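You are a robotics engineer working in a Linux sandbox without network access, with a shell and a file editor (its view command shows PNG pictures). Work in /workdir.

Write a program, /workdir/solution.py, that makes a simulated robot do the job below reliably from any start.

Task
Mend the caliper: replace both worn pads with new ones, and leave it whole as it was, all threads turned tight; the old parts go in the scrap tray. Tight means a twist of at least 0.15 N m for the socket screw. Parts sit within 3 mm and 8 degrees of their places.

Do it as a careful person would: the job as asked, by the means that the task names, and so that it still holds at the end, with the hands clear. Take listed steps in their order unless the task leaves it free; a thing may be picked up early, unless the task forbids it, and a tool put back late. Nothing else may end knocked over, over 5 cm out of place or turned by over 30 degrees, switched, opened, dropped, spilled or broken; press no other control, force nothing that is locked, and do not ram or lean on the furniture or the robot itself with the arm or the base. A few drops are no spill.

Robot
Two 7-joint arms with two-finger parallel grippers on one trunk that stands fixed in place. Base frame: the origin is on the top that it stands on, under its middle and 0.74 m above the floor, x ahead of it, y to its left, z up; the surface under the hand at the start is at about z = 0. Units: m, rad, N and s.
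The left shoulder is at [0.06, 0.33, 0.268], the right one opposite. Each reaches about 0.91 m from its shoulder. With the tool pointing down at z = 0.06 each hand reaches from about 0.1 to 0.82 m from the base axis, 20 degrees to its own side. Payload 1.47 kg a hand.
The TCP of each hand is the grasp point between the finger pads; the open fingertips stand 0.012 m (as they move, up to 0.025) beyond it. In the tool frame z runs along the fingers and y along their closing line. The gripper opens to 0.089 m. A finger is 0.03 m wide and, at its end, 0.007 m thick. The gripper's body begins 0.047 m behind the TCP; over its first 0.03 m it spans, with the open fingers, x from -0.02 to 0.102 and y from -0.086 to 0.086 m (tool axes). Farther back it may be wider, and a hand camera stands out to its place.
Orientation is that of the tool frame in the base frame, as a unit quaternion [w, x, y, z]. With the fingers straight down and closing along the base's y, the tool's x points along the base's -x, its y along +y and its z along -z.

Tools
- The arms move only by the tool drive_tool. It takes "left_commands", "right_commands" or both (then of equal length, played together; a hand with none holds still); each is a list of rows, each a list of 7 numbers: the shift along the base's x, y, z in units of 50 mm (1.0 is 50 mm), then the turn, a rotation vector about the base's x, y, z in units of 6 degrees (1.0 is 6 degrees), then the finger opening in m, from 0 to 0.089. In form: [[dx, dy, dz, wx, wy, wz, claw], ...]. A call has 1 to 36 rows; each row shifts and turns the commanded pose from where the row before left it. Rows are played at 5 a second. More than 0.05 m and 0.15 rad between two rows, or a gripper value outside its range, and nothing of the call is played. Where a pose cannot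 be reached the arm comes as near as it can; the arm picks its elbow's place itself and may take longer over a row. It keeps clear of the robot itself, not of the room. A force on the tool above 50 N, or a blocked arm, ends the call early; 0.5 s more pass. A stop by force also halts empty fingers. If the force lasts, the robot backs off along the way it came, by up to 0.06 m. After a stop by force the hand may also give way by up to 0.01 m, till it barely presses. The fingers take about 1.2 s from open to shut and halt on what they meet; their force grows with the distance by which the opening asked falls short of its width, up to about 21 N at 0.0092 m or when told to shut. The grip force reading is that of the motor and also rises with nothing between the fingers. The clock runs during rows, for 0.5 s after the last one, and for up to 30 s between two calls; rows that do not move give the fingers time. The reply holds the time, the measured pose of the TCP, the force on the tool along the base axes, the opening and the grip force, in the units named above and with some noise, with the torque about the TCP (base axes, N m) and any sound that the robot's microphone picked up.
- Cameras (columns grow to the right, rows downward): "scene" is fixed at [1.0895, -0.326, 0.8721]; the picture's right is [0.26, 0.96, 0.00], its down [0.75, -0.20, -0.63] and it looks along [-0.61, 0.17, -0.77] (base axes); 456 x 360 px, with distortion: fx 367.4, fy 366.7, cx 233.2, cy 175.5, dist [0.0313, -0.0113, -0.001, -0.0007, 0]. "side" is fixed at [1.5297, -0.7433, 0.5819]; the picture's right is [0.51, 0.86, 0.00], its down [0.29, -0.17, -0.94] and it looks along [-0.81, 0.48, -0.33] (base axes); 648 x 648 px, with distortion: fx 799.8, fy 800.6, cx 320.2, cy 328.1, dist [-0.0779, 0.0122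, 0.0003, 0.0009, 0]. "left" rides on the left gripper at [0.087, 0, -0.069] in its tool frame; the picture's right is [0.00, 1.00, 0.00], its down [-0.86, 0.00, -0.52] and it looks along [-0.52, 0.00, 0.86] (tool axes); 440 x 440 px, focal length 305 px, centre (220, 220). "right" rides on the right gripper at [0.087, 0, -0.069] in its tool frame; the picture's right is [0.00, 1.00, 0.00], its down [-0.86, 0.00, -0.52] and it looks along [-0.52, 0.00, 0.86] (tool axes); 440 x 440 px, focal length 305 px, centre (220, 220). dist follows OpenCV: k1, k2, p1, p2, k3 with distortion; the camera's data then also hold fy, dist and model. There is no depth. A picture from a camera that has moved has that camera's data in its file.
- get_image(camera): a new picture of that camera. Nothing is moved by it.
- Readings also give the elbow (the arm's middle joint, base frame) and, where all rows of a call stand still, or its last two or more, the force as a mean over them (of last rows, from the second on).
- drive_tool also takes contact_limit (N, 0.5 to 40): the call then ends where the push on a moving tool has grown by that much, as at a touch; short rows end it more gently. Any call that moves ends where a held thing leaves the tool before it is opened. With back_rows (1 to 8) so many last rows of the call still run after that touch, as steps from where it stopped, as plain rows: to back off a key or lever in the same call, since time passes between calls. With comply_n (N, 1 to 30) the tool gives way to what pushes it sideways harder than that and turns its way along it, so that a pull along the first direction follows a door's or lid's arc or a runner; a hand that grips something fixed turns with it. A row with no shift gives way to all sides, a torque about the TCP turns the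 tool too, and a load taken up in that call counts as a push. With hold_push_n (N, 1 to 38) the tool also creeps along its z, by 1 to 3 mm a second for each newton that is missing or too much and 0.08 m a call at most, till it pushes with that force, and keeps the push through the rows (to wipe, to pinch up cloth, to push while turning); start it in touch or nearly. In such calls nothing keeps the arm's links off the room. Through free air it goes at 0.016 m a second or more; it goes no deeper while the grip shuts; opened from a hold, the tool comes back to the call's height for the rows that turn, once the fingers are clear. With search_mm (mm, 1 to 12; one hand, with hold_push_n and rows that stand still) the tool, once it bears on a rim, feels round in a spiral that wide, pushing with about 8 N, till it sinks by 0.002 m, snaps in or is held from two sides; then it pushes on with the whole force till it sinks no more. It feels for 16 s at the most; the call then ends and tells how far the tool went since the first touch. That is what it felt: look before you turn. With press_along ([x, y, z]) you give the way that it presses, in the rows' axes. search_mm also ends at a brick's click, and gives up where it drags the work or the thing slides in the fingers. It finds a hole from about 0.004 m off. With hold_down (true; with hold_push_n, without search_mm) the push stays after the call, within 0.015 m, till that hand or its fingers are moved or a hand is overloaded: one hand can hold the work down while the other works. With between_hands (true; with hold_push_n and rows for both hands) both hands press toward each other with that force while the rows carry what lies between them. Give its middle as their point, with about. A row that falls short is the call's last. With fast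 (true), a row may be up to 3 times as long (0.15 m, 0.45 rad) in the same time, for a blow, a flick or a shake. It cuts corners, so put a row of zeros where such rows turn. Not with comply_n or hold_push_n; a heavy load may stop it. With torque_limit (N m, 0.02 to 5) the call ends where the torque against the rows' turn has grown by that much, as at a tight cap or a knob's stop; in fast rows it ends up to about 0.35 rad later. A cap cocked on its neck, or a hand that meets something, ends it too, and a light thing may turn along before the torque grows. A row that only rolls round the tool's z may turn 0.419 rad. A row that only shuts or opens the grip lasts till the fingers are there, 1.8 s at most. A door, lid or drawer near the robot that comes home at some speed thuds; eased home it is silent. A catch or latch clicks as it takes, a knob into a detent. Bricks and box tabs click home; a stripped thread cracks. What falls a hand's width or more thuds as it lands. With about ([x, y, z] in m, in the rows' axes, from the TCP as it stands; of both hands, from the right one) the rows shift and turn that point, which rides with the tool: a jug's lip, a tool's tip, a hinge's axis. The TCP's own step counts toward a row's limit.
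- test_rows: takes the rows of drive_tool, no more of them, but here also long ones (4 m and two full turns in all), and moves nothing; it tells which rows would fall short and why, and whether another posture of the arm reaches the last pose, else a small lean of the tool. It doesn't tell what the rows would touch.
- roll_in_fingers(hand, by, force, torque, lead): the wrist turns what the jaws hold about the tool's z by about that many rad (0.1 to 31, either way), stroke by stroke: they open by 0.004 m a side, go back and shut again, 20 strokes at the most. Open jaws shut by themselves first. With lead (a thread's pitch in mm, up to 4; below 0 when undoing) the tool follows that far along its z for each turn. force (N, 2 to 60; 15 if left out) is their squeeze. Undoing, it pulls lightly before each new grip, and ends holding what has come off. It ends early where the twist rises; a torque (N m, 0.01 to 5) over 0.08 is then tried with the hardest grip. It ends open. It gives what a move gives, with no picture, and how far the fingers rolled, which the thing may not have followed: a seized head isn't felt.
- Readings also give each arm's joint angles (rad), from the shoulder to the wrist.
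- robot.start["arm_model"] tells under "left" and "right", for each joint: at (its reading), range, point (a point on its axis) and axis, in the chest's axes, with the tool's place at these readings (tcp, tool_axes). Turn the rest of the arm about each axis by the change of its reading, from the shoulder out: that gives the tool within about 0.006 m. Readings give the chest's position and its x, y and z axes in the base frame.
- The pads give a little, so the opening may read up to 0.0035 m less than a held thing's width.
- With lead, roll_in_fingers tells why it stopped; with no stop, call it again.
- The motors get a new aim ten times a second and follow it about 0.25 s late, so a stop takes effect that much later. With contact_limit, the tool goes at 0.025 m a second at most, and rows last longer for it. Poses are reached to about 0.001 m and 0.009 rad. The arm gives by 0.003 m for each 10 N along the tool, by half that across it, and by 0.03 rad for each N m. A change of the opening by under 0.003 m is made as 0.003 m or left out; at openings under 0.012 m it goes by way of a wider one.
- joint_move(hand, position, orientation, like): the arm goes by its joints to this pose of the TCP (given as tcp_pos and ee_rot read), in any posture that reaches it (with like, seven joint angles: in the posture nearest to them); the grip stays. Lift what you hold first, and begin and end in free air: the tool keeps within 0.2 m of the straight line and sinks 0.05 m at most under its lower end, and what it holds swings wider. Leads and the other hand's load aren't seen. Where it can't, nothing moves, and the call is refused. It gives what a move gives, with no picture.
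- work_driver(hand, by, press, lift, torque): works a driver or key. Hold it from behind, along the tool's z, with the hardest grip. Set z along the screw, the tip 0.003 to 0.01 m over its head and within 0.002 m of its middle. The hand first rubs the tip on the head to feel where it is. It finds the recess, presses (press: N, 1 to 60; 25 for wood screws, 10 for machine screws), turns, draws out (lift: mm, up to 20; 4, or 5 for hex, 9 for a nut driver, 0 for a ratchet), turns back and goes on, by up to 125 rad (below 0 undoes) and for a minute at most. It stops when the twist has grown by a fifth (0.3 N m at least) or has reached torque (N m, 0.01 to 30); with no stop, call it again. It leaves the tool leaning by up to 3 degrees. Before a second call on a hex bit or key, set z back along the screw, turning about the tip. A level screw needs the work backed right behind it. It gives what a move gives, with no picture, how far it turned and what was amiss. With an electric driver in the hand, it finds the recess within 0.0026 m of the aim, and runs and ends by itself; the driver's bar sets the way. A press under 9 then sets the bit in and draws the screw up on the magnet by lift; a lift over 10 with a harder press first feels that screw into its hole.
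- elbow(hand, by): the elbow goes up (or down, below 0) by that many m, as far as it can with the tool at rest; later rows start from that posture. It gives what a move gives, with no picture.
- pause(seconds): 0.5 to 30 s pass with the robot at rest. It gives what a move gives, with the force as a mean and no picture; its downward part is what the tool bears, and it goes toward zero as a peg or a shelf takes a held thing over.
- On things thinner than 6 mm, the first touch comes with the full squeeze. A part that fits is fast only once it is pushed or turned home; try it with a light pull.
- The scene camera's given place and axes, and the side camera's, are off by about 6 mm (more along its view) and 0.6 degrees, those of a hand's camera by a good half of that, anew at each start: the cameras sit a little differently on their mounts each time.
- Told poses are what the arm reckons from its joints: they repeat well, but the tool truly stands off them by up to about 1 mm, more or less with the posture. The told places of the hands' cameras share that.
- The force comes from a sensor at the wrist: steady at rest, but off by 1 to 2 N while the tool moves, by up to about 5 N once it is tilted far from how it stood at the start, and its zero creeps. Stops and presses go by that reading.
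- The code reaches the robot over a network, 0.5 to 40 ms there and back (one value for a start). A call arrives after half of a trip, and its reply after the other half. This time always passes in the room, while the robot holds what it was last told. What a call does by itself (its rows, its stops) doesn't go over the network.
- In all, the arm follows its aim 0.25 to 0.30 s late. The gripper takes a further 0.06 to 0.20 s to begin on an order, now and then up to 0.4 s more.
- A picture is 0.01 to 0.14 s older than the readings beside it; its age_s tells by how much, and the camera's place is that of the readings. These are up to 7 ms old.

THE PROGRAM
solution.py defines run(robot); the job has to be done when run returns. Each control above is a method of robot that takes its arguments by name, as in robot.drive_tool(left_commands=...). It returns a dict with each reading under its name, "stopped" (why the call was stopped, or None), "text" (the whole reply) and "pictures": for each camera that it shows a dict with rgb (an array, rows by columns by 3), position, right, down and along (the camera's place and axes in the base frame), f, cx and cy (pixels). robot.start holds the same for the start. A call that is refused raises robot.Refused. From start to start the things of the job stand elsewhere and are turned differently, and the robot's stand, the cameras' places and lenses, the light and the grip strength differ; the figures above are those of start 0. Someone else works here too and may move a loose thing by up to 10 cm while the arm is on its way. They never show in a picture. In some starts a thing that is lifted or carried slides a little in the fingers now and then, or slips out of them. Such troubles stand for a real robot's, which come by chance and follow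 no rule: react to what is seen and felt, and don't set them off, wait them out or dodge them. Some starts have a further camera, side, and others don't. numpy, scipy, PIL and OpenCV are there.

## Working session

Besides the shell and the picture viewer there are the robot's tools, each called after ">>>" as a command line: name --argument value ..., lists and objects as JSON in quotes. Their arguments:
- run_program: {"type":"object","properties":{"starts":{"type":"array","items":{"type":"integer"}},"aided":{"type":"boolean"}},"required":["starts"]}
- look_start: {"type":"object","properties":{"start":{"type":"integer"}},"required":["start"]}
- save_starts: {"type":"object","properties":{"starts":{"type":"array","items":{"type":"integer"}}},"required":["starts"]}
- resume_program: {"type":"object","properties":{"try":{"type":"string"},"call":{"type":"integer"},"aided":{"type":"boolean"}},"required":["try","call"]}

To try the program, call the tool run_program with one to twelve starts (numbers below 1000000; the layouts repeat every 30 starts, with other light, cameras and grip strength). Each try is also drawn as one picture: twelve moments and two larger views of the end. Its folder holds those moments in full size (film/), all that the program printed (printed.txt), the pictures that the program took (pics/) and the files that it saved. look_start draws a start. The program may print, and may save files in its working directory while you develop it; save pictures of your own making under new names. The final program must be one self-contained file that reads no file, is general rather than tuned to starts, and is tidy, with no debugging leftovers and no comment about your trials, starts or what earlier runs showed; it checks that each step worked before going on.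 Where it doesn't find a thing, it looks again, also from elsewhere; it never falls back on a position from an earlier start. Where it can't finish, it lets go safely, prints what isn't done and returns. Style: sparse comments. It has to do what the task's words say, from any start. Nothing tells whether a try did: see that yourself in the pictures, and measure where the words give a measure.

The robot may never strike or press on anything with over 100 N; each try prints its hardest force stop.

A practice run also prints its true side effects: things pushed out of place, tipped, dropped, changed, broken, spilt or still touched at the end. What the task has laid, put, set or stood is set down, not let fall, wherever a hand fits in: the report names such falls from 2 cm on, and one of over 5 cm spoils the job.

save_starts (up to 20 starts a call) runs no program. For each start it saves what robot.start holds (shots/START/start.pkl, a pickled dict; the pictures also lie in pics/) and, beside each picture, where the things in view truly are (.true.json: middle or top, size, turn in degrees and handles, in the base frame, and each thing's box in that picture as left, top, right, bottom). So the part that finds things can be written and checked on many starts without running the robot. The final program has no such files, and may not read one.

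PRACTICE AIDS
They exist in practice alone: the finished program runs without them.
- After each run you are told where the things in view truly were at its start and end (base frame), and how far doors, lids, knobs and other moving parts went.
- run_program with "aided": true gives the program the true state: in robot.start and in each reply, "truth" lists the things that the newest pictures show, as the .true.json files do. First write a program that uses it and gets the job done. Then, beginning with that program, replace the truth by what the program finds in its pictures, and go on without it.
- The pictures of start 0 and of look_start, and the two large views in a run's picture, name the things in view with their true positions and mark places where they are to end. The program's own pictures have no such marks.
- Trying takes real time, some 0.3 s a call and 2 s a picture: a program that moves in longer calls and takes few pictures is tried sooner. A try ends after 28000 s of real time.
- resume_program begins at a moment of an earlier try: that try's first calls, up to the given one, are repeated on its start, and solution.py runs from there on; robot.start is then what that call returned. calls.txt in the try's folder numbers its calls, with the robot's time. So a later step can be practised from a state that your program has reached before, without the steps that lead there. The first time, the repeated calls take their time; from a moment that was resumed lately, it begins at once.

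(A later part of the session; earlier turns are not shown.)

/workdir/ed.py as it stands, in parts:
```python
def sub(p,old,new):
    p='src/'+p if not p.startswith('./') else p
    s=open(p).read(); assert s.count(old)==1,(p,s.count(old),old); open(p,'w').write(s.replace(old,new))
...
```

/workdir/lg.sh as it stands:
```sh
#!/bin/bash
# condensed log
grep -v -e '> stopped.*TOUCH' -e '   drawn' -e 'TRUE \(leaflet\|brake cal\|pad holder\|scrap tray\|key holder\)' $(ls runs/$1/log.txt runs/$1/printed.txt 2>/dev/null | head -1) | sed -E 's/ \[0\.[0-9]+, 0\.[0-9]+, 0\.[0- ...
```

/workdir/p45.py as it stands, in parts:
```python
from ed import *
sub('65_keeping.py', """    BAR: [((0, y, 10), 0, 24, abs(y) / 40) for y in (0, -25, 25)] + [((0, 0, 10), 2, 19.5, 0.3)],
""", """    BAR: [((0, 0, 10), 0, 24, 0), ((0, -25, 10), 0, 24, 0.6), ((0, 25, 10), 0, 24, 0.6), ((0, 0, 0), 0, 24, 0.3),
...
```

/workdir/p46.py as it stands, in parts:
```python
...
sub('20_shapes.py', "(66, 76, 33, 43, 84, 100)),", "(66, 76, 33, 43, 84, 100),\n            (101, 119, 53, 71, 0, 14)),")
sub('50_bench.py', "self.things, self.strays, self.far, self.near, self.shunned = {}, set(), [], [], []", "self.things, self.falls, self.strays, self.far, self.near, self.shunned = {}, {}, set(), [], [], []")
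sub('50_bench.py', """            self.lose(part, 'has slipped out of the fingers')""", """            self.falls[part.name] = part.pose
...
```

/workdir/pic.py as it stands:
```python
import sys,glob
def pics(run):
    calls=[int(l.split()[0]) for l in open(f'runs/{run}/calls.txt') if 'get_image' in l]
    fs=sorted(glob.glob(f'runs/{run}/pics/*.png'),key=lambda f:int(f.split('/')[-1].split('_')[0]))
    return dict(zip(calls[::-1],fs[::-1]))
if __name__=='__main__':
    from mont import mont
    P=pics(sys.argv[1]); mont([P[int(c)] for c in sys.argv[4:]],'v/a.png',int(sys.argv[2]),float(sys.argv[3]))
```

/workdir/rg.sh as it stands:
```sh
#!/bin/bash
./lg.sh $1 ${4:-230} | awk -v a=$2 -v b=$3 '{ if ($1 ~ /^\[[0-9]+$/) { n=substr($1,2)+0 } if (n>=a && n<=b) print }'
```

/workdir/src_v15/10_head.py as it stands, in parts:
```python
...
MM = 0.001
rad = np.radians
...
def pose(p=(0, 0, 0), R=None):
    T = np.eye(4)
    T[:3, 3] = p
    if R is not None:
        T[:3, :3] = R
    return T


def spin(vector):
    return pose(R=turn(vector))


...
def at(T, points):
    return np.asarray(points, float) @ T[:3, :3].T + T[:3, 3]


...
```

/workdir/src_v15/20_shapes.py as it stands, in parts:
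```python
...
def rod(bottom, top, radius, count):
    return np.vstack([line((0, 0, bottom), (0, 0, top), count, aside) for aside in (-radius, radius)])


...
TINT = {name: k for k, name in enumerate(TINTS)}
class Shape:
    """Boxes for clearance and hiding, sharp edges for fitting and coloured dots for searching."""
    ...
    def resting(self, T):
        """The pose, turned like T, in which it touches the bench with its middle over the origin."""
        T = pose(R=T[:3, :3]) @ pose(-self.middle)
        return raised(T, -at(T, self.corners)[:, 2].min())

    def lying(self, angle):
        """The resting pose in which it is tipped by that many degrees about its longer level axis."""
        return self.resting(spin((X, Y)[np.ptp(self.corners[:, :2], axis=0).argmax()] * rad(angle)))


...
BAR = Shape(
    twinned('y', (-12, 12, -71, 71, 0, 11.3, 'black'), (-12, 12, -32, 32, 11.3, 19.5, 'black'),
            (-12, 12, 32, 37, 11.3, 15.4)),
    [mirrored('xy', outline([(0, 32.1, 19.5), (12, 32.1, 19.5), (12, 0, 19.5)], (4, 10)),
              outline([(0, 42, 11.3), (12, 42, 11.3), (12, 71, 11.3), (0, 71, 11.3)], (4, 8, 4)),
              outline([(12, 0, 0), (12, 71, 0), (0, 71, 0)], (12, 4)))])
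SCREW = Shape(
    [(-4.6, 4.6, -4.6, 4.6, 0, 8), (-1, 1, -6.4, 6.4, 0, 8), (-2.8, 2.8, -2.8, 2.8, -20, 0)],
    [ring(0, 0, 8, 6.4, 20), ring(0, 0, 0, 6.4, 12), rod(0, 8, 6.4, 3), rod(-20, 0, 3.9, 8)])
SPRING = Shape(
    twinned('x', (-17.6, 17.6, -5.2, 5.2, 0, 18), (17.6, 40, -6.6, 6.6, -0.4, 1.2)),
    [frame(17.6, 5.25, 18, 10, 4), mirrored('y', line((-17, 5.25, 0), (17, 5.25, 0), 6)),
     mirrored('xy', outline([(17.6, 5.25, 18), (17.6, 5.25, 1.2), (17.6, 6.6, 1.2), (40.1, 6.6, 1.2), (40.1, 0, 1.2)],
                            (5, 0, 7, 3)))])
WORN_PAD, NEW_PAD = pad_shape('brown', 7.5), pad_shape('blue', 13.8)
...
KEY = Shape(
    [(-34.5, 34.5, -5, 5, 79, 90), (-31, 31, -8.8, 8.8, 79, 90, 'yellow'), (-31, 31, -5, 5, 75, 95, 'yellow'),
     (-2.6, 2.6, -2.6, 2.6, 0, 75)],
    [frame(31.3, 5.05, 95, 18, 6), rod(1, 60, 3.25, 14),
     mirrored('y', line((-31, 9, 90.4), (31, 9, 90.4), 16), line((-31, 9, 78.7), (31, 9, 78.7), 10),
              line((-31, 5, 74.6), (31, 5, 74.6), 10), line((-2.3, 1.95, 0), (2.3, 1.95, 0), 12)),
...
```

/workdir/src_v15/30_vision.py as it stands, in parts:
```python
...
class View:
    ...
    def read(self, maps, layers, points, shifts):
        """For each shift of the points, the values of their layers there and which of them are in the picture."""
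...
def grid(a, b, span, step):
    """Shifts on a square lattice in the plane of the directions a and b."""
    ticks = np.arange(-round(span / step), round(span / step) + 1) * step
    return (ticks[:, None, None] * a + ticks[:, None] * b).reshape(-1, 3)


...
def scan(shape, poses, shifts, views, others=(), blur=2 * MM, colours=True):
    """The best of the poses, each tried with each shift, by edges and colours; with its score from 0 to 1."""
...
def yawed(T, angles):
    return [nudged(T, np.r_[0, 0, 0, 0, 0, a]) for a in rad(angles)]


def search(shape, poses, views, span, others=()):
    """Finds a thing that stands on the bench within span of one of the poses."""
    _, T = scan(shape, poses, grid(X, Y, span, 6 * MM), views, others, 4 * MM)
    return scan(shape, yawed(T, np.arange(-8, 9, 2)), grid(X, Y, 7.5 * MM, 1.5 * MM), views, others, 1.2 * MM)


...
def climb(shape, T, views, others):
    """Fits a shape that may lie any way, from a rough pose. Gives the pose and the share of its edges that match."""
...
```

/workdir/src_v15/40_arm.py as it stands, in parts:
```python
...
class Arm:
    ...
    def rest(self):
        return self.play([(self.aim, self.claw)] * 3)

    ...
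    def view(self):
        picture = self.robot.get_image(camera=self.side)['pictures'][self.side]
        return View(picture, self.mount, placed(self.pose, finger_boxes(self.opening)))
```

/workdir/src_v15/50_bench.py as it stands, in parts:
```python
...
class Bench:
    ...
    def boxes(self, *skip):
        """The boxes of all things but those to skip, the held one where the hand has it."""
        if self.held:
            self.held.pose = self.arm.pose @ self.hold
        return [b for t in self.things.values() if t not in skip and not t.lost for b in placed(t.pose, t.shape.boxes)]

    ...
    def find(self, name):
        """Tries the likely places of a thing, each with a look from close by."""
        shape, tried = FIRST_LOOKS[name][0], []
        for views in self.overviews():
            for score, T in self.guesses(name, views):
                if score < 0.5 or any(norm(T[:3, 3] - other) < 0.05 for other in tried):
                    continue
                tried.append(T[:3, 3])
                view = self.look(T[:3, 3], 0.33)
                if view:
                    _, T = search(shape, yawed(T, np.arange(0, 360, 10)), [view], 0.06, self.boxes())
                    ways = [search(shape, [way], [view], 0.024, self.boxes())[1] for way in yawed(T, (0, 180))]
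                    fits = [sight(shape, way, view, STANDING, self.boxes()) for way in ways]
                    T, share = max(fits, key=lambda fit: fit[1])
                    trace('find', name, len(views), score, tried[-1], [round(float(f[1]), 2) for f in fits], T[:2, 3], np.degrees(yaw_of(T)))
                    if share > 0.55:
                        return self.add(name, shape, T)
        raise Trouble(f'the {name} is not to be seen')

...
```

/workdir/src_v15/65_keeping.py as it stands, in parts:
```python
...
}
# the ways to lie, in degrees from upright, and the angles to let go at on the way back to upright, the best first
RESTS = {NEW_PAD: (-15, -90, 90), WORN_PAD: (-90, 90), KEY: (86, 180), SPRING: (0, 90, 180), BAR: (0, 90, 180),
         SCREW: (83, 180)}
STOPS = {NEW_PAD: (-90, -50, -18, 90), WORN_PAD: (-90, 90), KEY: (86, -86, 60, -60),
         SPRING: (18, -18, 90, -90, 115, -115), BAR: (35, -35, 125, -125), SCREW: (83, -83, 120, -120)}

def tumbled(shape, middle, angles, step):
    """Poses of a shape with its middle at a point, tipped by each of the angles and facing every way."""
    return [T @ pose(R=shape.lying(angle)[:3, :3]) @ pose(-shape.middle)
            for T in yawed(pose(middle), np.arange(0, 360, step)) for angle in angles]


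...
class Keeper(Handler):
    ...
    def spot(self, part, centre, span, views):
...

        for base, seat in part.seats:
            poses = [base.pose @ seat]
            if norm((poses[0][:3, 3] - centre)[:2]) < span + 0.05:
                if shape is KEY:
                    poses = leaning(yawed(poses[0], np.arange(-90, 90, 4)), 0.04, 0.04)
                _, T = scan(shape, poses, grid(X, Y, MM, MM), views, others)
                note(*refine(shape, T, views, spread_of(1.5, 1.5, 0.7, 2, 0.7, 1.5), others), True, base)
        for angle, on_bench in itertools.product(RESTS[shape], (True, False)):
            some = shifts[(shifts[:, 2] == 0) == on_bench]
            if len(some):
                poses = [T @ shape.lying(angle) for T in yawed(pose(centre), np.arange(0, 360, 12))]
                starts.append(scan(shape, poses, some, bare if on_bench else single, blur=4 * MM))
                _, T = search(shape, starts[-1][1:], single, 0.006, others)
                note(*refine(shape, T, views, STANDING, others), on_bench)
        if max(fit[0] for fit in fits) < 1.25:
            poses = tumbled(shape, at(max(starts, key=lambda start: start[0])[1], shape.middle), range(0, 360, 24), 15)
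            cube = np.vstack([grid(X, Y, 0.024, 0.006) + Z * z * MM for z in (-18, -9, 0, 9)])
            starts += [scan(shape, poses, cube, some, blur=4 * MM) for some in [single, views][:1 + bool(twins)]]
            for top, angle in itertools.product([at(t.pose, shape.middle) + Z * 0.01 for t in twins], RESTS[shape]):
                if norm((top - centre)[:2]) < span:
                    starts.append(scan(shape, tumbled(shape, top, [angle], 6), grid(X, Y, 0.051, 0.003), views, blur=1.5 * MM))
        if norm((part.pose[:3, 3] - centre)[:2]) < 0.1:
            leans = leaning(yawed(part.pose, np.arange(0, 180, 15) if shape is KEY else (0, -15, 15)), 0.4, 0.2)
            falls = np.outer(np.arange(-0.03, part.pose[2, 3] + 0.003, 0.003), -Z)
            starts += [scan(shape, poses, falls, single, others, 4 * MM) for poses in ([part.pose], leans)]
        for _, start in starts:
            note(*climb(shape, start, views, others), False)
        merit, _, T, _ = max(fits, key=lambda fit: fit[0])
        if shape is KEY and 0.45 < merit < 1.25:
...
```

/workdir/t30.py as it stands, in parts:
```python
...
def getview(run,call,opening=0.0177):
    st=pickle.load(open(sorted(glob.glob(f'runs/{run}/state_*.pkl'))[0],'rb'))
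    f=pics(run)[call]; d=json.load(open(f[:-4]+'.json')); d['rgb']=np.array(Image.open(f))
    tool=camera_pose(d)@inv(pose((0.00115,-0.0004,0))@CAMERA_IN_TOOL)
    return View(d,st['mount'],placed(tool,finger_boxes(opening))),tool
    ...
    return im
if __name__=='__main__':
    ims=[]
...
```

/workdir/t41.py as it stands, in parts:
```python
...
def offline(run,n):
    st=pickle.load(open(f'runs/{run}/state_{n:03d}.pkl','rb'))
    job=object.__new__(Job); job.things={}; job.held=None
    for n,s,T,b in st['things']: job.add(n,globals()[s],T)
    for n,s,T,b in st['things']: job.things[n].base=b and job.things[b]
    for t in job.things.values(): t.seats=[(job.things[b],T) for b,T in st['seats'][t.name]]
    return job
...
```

View /workdir/v/b.png

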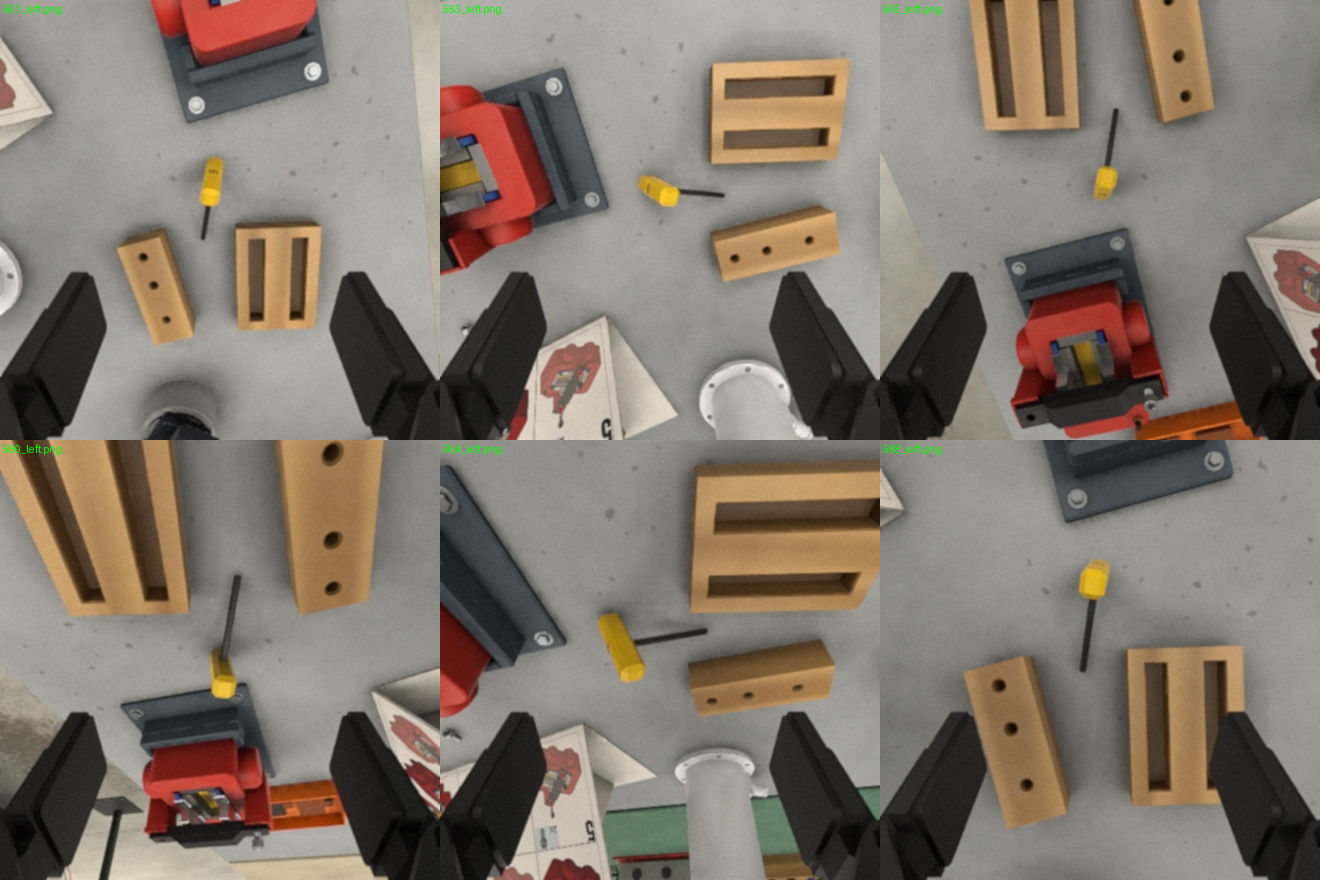

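View /workdir/v/a.png

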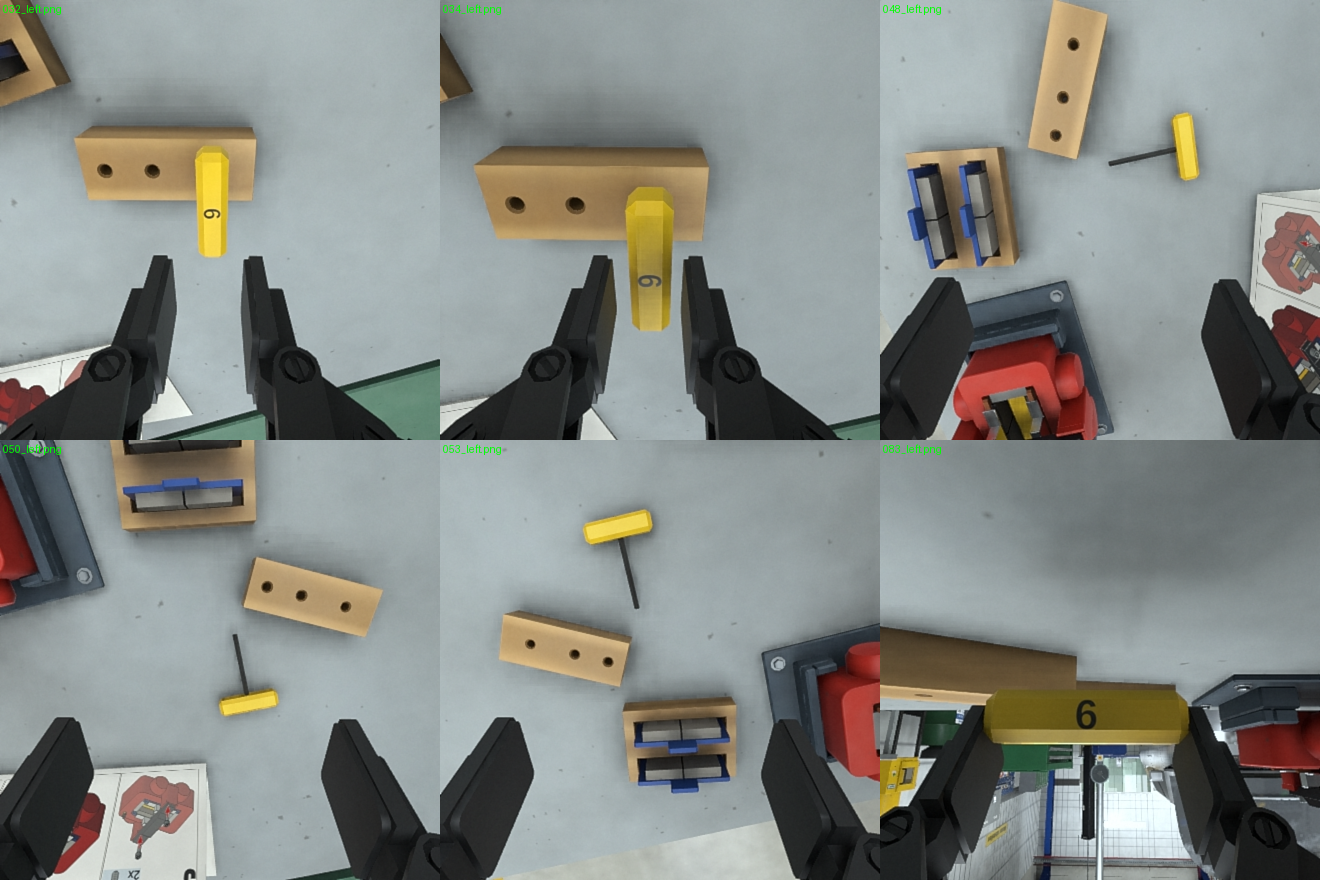

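```bash
cd /workdir && ./rg.sh 081_start268 0 24 220 | grep -v travel | head -14; python3 pic.py 081_start268 3 1 18 22 24; grep -h "find holder" runs/0[67]*/log.txt runs/08*/log.txt | sed -E 's/.*\] \[([0-9.]+), ([0-9.]+)\].*/\1 \2/' | awk '{m=$1>$2?$1:$2; n=$1>$2?$2:$1; print m, n}' | sort -n | head -30 | tr '\n' ';'
```

```text
[8 10s] leaflet 1 0.7271 [0.5107 0.1137] -147.0
[19 22s] find tray 1 0.7815 [0.1246 0.1388 0. ] [0.92, 0.92] [0.1327 0.1415] -80.2313
[22 27s] find holder 1 0.503 [0.6891 0.5712 0. ] [0.67, 0.24] [0.6886 0.5808] 16.5945
[24 30s] find rack 1 0.6197 [0.4571 0.5902 0. ] [0.95, 0.53] [0.4524 0.5979] -146.1258
[24 30s] STATE 0
[24 30s] caliper [ 0.2831 0.4242 -0. ] 44.8583
[24 30s] leaflet [0.5107 0.1137 0. ] -147.0
[24 30s] bar [0.2831 0.4242 0.109 ] 44.8583
[24 30s] tray [ 0.1327 0.1415 -0.0004] -80.2313
[24 30s] holder [ 0.6886 0.5808 -0.0002] 16.5945
[24 30s] rack [ 0.4524 0.5979 -0.0007] -146.1258
[24 30s] key [0.6551 0.5708 0.0059] 106.5946
[24 30s] new pad 1 [0.4351 0.6236 0.0049] -146.1258
[24 30s] worn pad 1 [0.3002 0.4069 0.038 ] 44.8583
0.67 0.24;0.83 0.32;0.83 0.35;0.86 0.3;0.86 0.3;0.86 0.31;0.86 0.32;0.87 0.23;0.87 0.29;0.87 0.29;0.87 0.3;0.87 0.32;0.87 0.33;0.87 0.42;0.88 0.33;0.89 0.18;0.89 0.25;0.89 0.28;0.89 0.28;0.89 0.29;0.89 0.29;0.89 0.29;0.89 0.29;0.89 0.3;0.89 0.31;0.89 0.34;0.89 0.34;0.89 0.36;0.89 0.36;0.9 0.24;Traceback (most recent call last):
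  File "/workdir/pic.py", line 8, in <module>
    P=pics(sys.argv[1]); mont([P[int(c)] for c in sys.argv[4:]],'v/a.png',int(sys.argv[2]),float(sys.argv[3]))
                               ~^^^^^^^^
KeyError: 18
```

View /workdir/v/a.png

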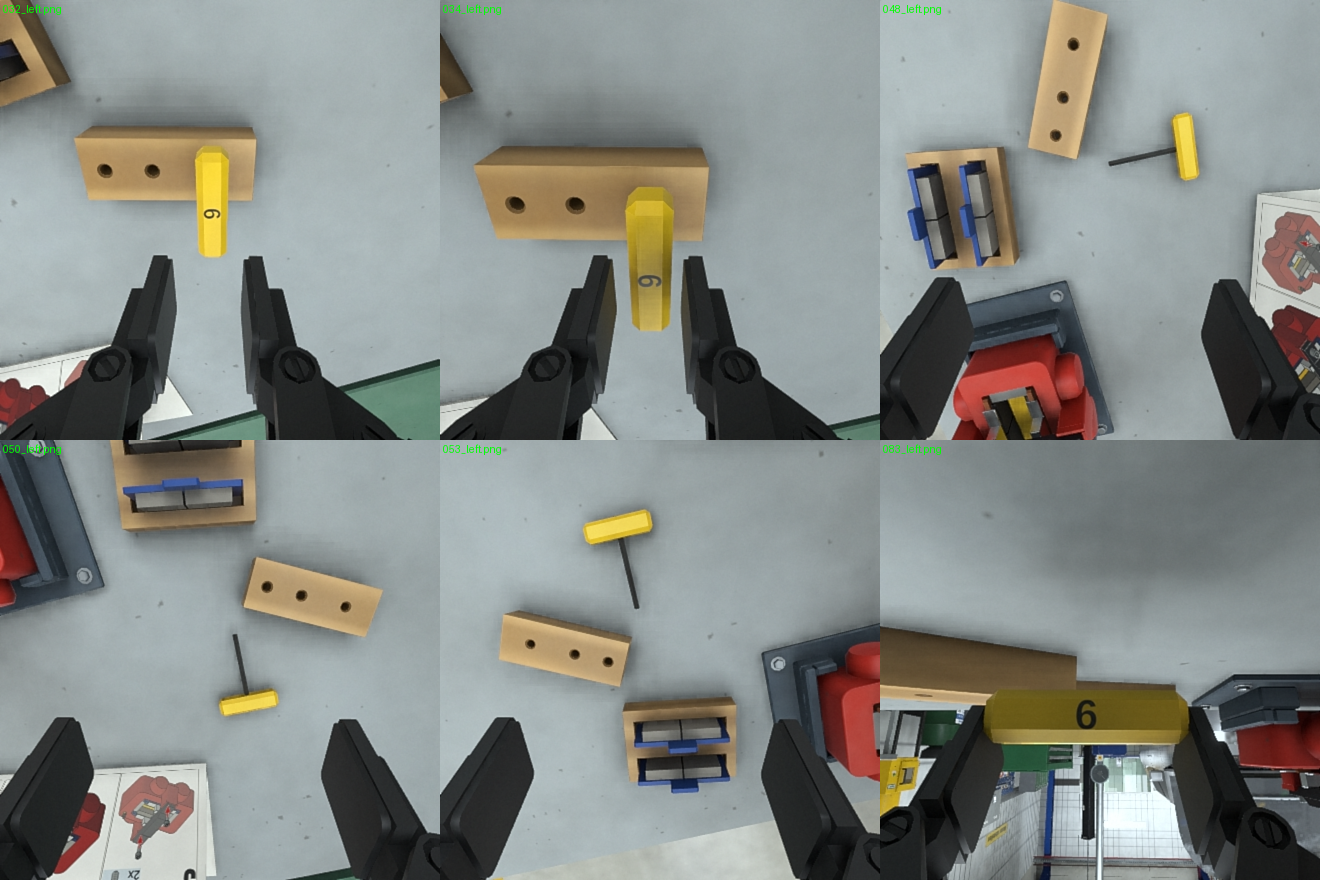

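```bash
cd /workdir && cat ed.py && cat > p49.py <<'EOF'
from ed import *
sub('50_bench.py', "ways = [search(shape, [way], [view], 0.024, self.boxes())[1] for way in yawed(T, (0, 180))]",
    "ways = [search(shape, [way], [view], 0.084, self.boxes())[1] for way in yawed(T, (0, 180))]")
sub('65_keeping.py', '''# the ways to lie, in degrees from upright, and the angles to let go at on the way back to upright, the best first
RESTS = {NEW_PAD: (-15, -90, 90), WORN_PAD: (-90, 90), KEY: (86, 180), SPRING: (0, 90, 180), BAR: (0, 90, 180),
         SCREW: (83, 180)}
''', '''# the ways to lie; the key can also stand on its tip and one end of its handle
RESTS = {shape: [*map(shape.lying, angles)] for shape, angles in (
    (NEW_PAD, (-15, -90, 90)), (WORN_PAD, (-90, 90)), (KEY, (86, 180)), (SPRING, (0, 90, 180)), (BAR, (0, 90, 180)),
    (SCREW, (83, 180)))}
RESTS[KEY].append(KEY.resting(spin(Y * rad(68))))
# the angles from upright to let go at on the way back to upright, the best first
''')
sub('65_keeping.py', '''def tumbled(shape, middle, angles, step):
    """Poses of a shape with its middle at a point, tipped by each of the angles and facing every way."""
    return [T @ pose(R=shape.lying(angle)[:3, :3]) @ pose(-shape.middle)
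            for T in yawed(pose(middle), np.arange(0, 360, step)) for angle in angles]
''', '''def tumbled(shape, middle, rests, step):
    """Poses of a shape with its middle at a point, tipped like each of the rests and facing every way."""
    return [T @ pose(R=rest[:3, :3]) @ pose(-shape.middle)
            for T in yawed(pose(middle), np.arange(0, 360, step)) for rest in rests]
''')
sub('65_keeping.py', "for angle, on_bench in itertools.product(RESTS[shape], (True, False)):", "for rest, on_bench in itertools.product(RESTS[shape], (True, False)):")
sub('65_keeping.py', "poses = [T @ shape.lying(angle) for T in yawed(pose(centre), np.arange(0, 360, 12))]", "poses = [T @ rest for T in yawed(pose(centre), np.arange(0, 360, 12))]")
sub('65_keeping.py', '''            poses = tumbled(shape, at(max(starts, key=lambda start: start[0])[1], shape.middle), range(0, 360, 24), 15)
''', '''            middle = at(max(starts, key=lambda start: start[0])[1], shape.middle)
            poses = tumbled(shape, middle, [*map(shape.lying, range(0, 360, 24))], 15)
''')
sub('65_keeping.py', "for top, angle in itertools.product(", "for top, rest in itertools.product(")
sub('65_keeping.py', "tumbled(shape, top, [angle], 6)", "tumbled(shape, top, [rest], 6)")
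EOF
python3 p49.py && cat > t65.py <<'EOF'
from t41 import *
import t30,re
t30.trace=lambda *a:None
from scipy import ndimage
np.set_printoptions(precision=3,suppress=True,linewidth=200)
def handles(views, centre, span, boxes):
    ticks = np.arange(-span, span, 0.003)
    cells = centre + np.stack(np.meshgrid(ticks, ticks, np.arange(0.002, 0.24, 0.003)), -1)
    votes = [view.read(view.tint_maps, TINT['yellow'], cells.reshape(-1, 3), np.zeros((1, 3))) for view in views]
    yellow = np.sum([(values > 128) & inside for values, inside in votes], 0).reshape(cells.shape[:3])
    blobs, count = ndimage.label(yellow >= max(yellow.max(), 2))
    out=[]
    for k in 1 + np.argsort(-np.bincount(blobs.flat)[1:])[:3]:
        blob = cells[blobs == k]
        if len(blob) > 30:
            axes = np.linalg.eigh(np.cov(blob.T))[1][:, ::-1]
            T = pose(blob.mean(0), axes * np.linalg.det(axes))
            out.append([T @ spin(lean) @ spin(X * roll) @ pose(Z * -0.085) for lean in grid(Y, Z, 0.2, 0.2) for roll in rad(np.arange(0, 360, 10))])
    return out
cube = np.vstack([grid(X, Y, 0.006, 0.003) + Z * z * MM for z in range(-9, 10, 3)])
if __name__=='__main__':
  for f in sorted(glob.glob('runs/0[5678]*/log.txt'))[int(sys.argv[1])::2]:
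    run=f.split('/')[1]; seen=0
    for l in open(f):
        m=re.match(r'\[(\d+) \d+s\] hunt key ([\d.]+) ([\d.]+) (\w+) \[(.*?)\]',l)
        if not m: continue
        n=int(m[1]); S=[int(x[x.index('state_')+6:-4]) for x in glob.glob(f'runs/{run}/state_*.pkl')]
        if not S or seen>1: continue
        seen+=1
        try: job=offline(run,max([x for x in S if x<n] or [min(S)]))
        except Exception as e: continue
        job.things['key'].lost=True
        views=[getview(run,c,0.089)[0] for c in sorted(c for c in pics(run) if c<=n)[-3:]]
        mid=np.array(m[5].split(),float); t=time.time(); others=job.boxes(); res=[]
        for poses in handles(views,mid*[1,1,0],0.13,others):
            T,share=climb(KEY,scan(KEY,poses,cube,views,others,3*MM)[1],views,others)
            res.append((share+scan(KEY,[T],np.zeros((1,3)),views,others,MM)[0],share,T))
        b=max(res,key=lambda r:r[0]) if res else (0,0,np.eye(4))
        print(run,n,m[2],m[4],mid,'|',len(res),np.round(b[:2],2),(at(b[2],KEY.middle)-mid)*1000//1,b[2][2,:3],round(time.time()-t,1),flush=True)
EOF
(python3 t65.py 0 > o1.txt 2>&1 & python3 t65.py 1 > o2.txt 2>&1; wait); cat o1.txt o2.txt | sort | cut -c1-150
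```

```text
def sub(p,old,new):
    p='src/'+p if not p.startswith('./') else p
    s=open(p).read(); assert s.count(old)==1,(p,s.count(old),old); open(p,'w').write(s.replace(old,new))
def between(p,a,b,new):
    p='src/'+p; s=open(p).read(); i=s.index(a); j=s.index(b,i) if b else len(s); open(p,'w').write(s[:i]+new+s[j:])
051_start173 401 0.1692 None [ 0.712 -0.381  0.031] | 0 [0 0] [-712.  381.   16.] [0. 0. 1.] 0.5
051_start179 1073 1.5159 None [ 0.682 -0.363  0.008] | 1 [1.34 0.56] [-32. -32. -34.] [ 0.044 -0.19   0.981] 1.9
051_start179 439 1.3564 None [ 0.556 -0.329  0.008] | 1 [1.54 0.78] [-1.  0.  2.] [-0.004 -1.     0.006] 2.3
061_start197 116 1.6282 None [0.363 0.344 0.049] | 2 [1.62 0.77] [0. 0. 1.] [-0.001  0.    -1.   ] 3.8
061_start197 151 1.3079 None [0.414 0.352 0.007] | 1 [1.57 0.77] [0. 0. 2.] [-0.009 -1.    -0.015] 2.3
070_start212 145 1.4442 None [0.578 0.281 0.024] | 1 [1.3  0.61] [ -2.  -4. -14.] [-0.523  0.823 -0.221] 1.8
070_start212 180 1.5529 None [0.402 0.265 0.008] | 1 [1.36 0.59] [  5.  42. -36.] [ 0.019 -0.152  0.988] 2.0
071_start224 223 0.7382 None [ 0.589 -0.507  0.083] | 1 [1.25 0.56] [ 24.   8. -41.] [0.735 0.007 0.678] 2.3
071_start224 235 0.7668 None [ 0.576 -0.469  0.042] | 1 [1.42 0.68] [ 29. -34.  -5.] [ 0.543 -0.007  0.84 ] 2.0
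071_start226 377 0 None [0.357 0.199 0.166] | 3 [1.62 0.84] [ -30.    8. -153.] [-0.125  0.992  0.023] 4.3
071_start226 385 0 None [0.357 0.199 0.166] | 1 [1.01 0.41] [  21.   -5. -139.] [ 0.842  0.53  -0.099] 1.8
071_start239 514 0.05 holder [ 0.465 -0.536  0.054] | 1 [0.75 0.27] [-1. 42. 57.] [-0.95   0.212 -0.23 ] 1.7
071_start239 520 0.05 holder [ 0.465 -0.536  0.054] | 0 [0 0] [-465.  536.   -7.] [0. 0. 1.] 0.5
071_start245 183 1.4397 None [ 0.445 -0.353  0.007] | 1 [1.26 0.54] [ 26.  26. -36.] [ 0.031 -0.045  0.999] 2.3
071_start245 290 1.3403 None [ 0.865 -0.604  0.007] | 1 [1.2  0.52] [1. 2. 8.] [-0.949 -0.308  0.064] 2.2
075_start234 175 1.2678 None [0.291 0.304 0.013] | 1 [1.34 0.61] [ 34.  21. -37.] [ 0.173 -0.034  0.984] 2.0
075_start234 199 1.372 None [0.291 0.289 0.007] | 1 [1.2 0.5] [ 36.  11. -34.] [-0.001 -0.047  0.999] 2.4
075_start238 501 1.5988 None [0.345 0.202 0.048] | 3 [1.74 0.9 ] [ -2.   1. -75.] [-0.026 -0.029  0.999] 4.5
076_start254 270 1.4003 None [ 0.646 -0.337  0.011] | 1 [1.61 0.83] [-1. -1.  0.] [ 0.005 -0.999 -0.045] 1.7
078_start256 438 1.5142 None [0.204 0.083 0.007] | 1 [1.19 0.49] [ 18.  34. -37.] [ 0.148 -0.043  0.988] 1.9
078_start256 464 1.5107 None [0.246 0.078 0.008] | 1 [1.28 0.54] [ 28.  32. -37.] [ 0.014 -0.123  0.992] 1.9
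078_start258 385 1.2993 None [ 0.519 -0.542  0.008] | 1 [1.3  0.53] [ 37. -18. -32.] [0.009 0.133 0.991] 1.8
081_start257 521 0.5623 None [0.541 0.15  0.048] | 2 [0.95 0.41] [-49.  73.  -3.] [ 0.824 -0.138  0.55 ] 3.0
081_start257 537 0.7341 None [0.28  0.13  0.006] | 1 [1.46 0.79] [  4. -14.  14.] [-0.916 -0.001  0.4  ] 1.7
081_start265 49 1.5106 None [ 0.646 -0.362  0.007] | 1 [1.67 0.86] [ 0. -1.  1.] [ 0.003 -1.     0.013] 1.7
081_start265 562 1.457 None [ 0.446 -0.315  0.007] | 1 [1.37 0.61] [ 29.  32. -48.] [-0.017 -0.1    0.995] 1.5
081_start266 114 1.7528 None [0.317 0.249 0.047] | 2 [1.63 0.83] [  0.  -1. -75.] [-0.011  0.025  1.   ] 3.4
081_start266 54 1.4227 None [0.476 0.491 0.007] | 1 [1.34 0.59] [-37.   2. -37.] [-0.002 -0.019  1.   ] 1.6
081_start267 47 1.4419 None [ 0.659 -0.186  0.014] | 1 [1.17 0.47] [-1.  2.  5.] [-0.89   0.4    0.219] 1.7
081_start267 83 1.4565 None [ 0.393 -0.261  0.007] | 1 [1.41 0.61] [0. 0. 7.] [-0.901  0.425  0.086] 1.6
081_start268 393 1.5328 None [0.344 0.225 0.008] | 1 [1.33 0.56] [ 32.  30. -35.] [-0.048 -0.187  0.981] 2.4
081_start268 53 1.2951 None [0.609 0.45  0.007] | 1 [1.3 0.6] [ 16. -23. -34.] [ 0.052 -0.219  0.974] 2.5
081_start270 411 1.51 None [ 0.691 -0.225  0.048] | 1 [1.43 0.7 ] [ -3.   1. -75.] [ 0.031 -0.069  0.997] 1.9
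081_start270 448 1.6655 None [ 0.406 -0.222  0.049] | 3 [1.09 0.57] [ -85. -126.   24.] [-0.904  0.427 -0.02 ] 4.1
081_start271 59 0.6486 None [ 0.236 -0.24   0.007] | 3 [1.54 0.78] [59. 45. 11.] [-0.789  0.285  0.544] 4.9
081_start271 74 0.6888 None [ 0.249 -0.251  0.029] | 1 [1.62 0.89] [-1. 46. -9.] [-0.767 -0.514  0.385] 1.6
081_start272 54 1.3456 None [0.236 0.242 0.007] | 1 [1.29 0.56] [ 32. -19. -37.] [ 0.014 -0.045  0.999] 1.6
081_start277 448 1.4026 None [0.298 0.149 0.007] | 1 [1.24 0.53] [-37.  13. -36.] [-0.006  0.068  0.998] 1.5
081_start277 486 1.512 None [0.414 0.392 0.008] | 1 [1.14 0.45] [-2. -1. -6.] [-0.758 -0.645  0.099] 2.3
```

```bash
cd /workdir && python3 - <<'EOF'
s=open('t65.py').read()
s=s.replace("""            out.append([T @ spin(lean) @ spin(X * roll) @ pose(Z * -0.085) for lean in grid(Y, Z, 0.2, 0.2) for roll in rad(np.arange(0, 360, 10))])""",
"""            poses = [T @ spin(X * roll) @ spin(Y * lean) @ pose(Z * -0.085) for lean in rad(np.arange(-18, 19, 6)) for roll in rad(np.arange(0, 360, 6))]
            out.append([T for T in poses if T[2,3] > -0.012])""")
s=s.replace("cube = np","SHAFT = Shape([(-1, 1, -1, 1, 0, 66, 'black'), (-33, 33, -8, 8, 76, 94)], [rod(1, 60, 3.25, 14)], 6.0)\ncube = np")
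s=s.replace("scan(KEY,poses,cube,views,others,3*MM)","scan(SHAFT,poses,cube,views,others,2*MM)")
open('t65.py','w').write(s)
EOF
(python3 t65.py 0 > o1.txt 2>&1 & python3 t65.py 1 > o2.txt 2>&1; wait); cat o1.txt o2.txt | sort | cut -c1-150
```

```text
051_start173 401 0.1692 None [ 0.712 -0.381  0.031] | 0 [0 0] [-712.  381.   16.] [0. 0. 1.] 0.7
051_start179 1073 1.5159 None [ 0.682 -0.363  0.008] | 1 [1.61 0.82] [0. 0. 1.] [0.016 1.    0.007] 1.2
051_start179 439 1.3564 None [ 0.556 -0.329  0.008] | 1 [1.53 0.77] [-1.  0.  2.] [-0.005 -1.     0.005] 1.6
061_start197 116 1.6282 None [0.363 0.344 0.049] | 2 [1.62 0.77] [0. 0. 1.] [-0.002  0.002 -1.   ] 2.4
061_start197 151 1.3079 None [0.414 0.352 0.007] | 1 [1.58 0.79] [0. 0. 2.] [-0.007 -1.    -0.015] 1.5
070_start212 145 1.4442 None [0.578 0.281 0.024] | 1 [1.24 0.55] [ 0. -2. -9.] [-0.709  0.701 -0.075] 1.9
070_start212 180 1.5529 None [0.402 0.265 0.008] | 1 [1.68 0.88] [ 0. -1.  1.] [0.004 1.    0.004] 1.5
071_start224 223 0.7382 None [ 0.589 -0.507  0.083] | 1 [1.46 0.73] [ 17.   5. -45.] [ 0.551 -0.     0.835] 2.0
071_start224 235 0.7668 None [ 0.576 -0.469  0.042] | 1 [1.66 0.86] [ 31. -33.  -4.] [0.649 0.    0.761] 1.8
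071_start226 377 0 None [0.357 0.199 0.166] | 3 [1.64 0.86] [ -30.    8. -153.] [-0.122  0.992  0.023] 3.0
071_start226 385 0 None [0.357 0.199 0.166] | 1 [1.07 0.49] [ -26.    4. -156.] [ 0.875 -0.122  0.469] 1.5
071_start239 514 0.05 holder [ 0.465 -0.536  0.054] | 1 [0.99 0.45] [-6. 45. 27.] [-0.929  0.369 -0.008] 2.0
071_start239 520 0.05 holder [ 0.465 -0.536  0.054] | 0 [0 0] [-465.  536.   -7.] [0. 0. 1.] 0.2
071_start245 183 1.4397 None [ 0.445 -0.353  0.007] | 1 [1.58 0.79] [-1. -1.  1.] [-0.007  1.     0.002] 1.0
071_start245 290 1.3403 None [ 0.865 -0.604  0.007] | 1 [1.36 0.62] [ 0. -2.  7.] [-0.896 -0.428  0.115] 1.4
075_start234 175 1.2678 None [0.291 0.304 0.013] | 1 [1.53 0.78] [ 0. -1.  1.] [0.13  0.992 0.001] 1.0
075_start234 199 1.372 None [0.291 0.289 0.007] | 1 [1.56 0.8 ] [-1. -1.  1.] [-0.01   1.     0.001] 1.1
075_start238 501 1.5988 None [0.345 0.202 0.048] | 3 [1.59 0.72] [0. 0. 0.] [-0.003  0.003 -1.   ] 3.1
076_start254 270 1.4003 None [ 0.646 -0.337  0.011] | 1 [1.59 0.82] [ 0. -1.  0.] [ 0.005 -0.999 -0.046] 1.1
078_start256 438 1.5142 None [0.204 0.083 0.007] | 1 [1.52 0.73] [-1. -1.  1.] [-0.003  1.    -0.   ] 1.9
078_start256 464 1.5107 None [0.246 0.078 0.008] | 1 [1.63 0.84] [-1. -1.  1.] [-0.002  1.    -0.003] 1.3
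078_start258 385 1.2993 None [ 0.519 -0.542  0.008] | 1 [1.42 0.7 ] [-1.  0.  2.] [ 0.047 -0.998  0.031] 1.7
081_start257 521 0.5623 None [0.541 0.15  0.048] | 2 [1.29 0.63] [-45.  76.  19.] [ 0.941 -0.087 -0.328] 2.6
081_start257 537 0.7341 None [0.28  0.13  0.006] | 1 [1.44 0.77] [  4. -14.  15.] [-0.916 -0.     0.4  ] 1.4
081_start265 49 1.5106 None [ 0.646 -0.362  0.007] | 1 [1.66 0.85] [ 0. -1.  1.] [ 0.002 -1.     0.013] 1.6
081_start265 562 1.457 None [ 0.446 -0.315  0.007] | 1 [1.69 0.87] [-1. -1.  1.] [ 0.001  1.    -0.022] 1.0
081_start266 114 1.7528 None [0.317 0.249 0.047] | 2 [1.74 0.85] [ 0.  0. -1.] [ 0.003 -0.002 -1.   ] 2.5
081_start266 54 1.4227 None [0.476 0.491 0.007] | 1 [1.64 0.87] [0. 0. 2.] [-0.022  1.    -0.001] 1.1
081_start267 47 1.4419 None [ 0.659 -0.186  0.014] | 1 [1.15 0.47] [0. 0. 4.] [-0.979  0.125  0.164] 1.4
081_start267 83 1.4565 None [ 0.393 -0.261  0.007] | 1 [1.3  0.54] [-5. -4. -6.] [-0.777  0.625  0.075] 1.4
081_start268 393 1.5328 None [0.344 0.225 0.008] | 1 [1.69 0.88] [-1. -1.  1.] [-0.     1.    -0.008] 1.0
081_start268 53 1.2951 None [0.609 0.45  0.007] | 1 [1.63 0.84] [-1.  0.  1.] [-0.004 -1.    -0.001] 1.2
081_start270 411 1.51 None [ 0.691 -0.225  0.048] | 1 [1.27 0.54] [-1. -1.  2.] [-0.045  0.029 -0.999] 1.0
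081_start270 448 1.6655 None [ 0.406 -0.222  0.049] | 3 [0.96 0.41] [ 15.  12. -41.] [0.901 0.072 0.428] 3.7
081_start271 59 0.6486 None [ 0.236 -0.24   0.007] | 3 [1.57 0.84] [12. 35. 14.] [-0.759 -0.522  0.389] 3.3
081_start271 74 0.6888 None [ 0.249 -0.251  0.029] | 1 [1.61 0.88] [-1. 46. -9.] [-0.766 -0.515  0.384] 1.4
081_start272 54 1.3456 None [0.236 0.242 0.007] | 1 [1.62 0.82] [-1.  0.  1.] [ 0.012  1.    -0.005] 1.8
081_start277 448 1.4026 None [0.298 0.149 0.007] | 1 [1.65 0.82] [ 0. -1.  1.] [ 0.007 -1.    -0.004] 1.1
081_start277 486 1.512 None [0.414 0.392 0.008] | 1 [1.29 0.54] [ 0. -1.  5.] [-0.727 -0.678  0.111] 1.6
```

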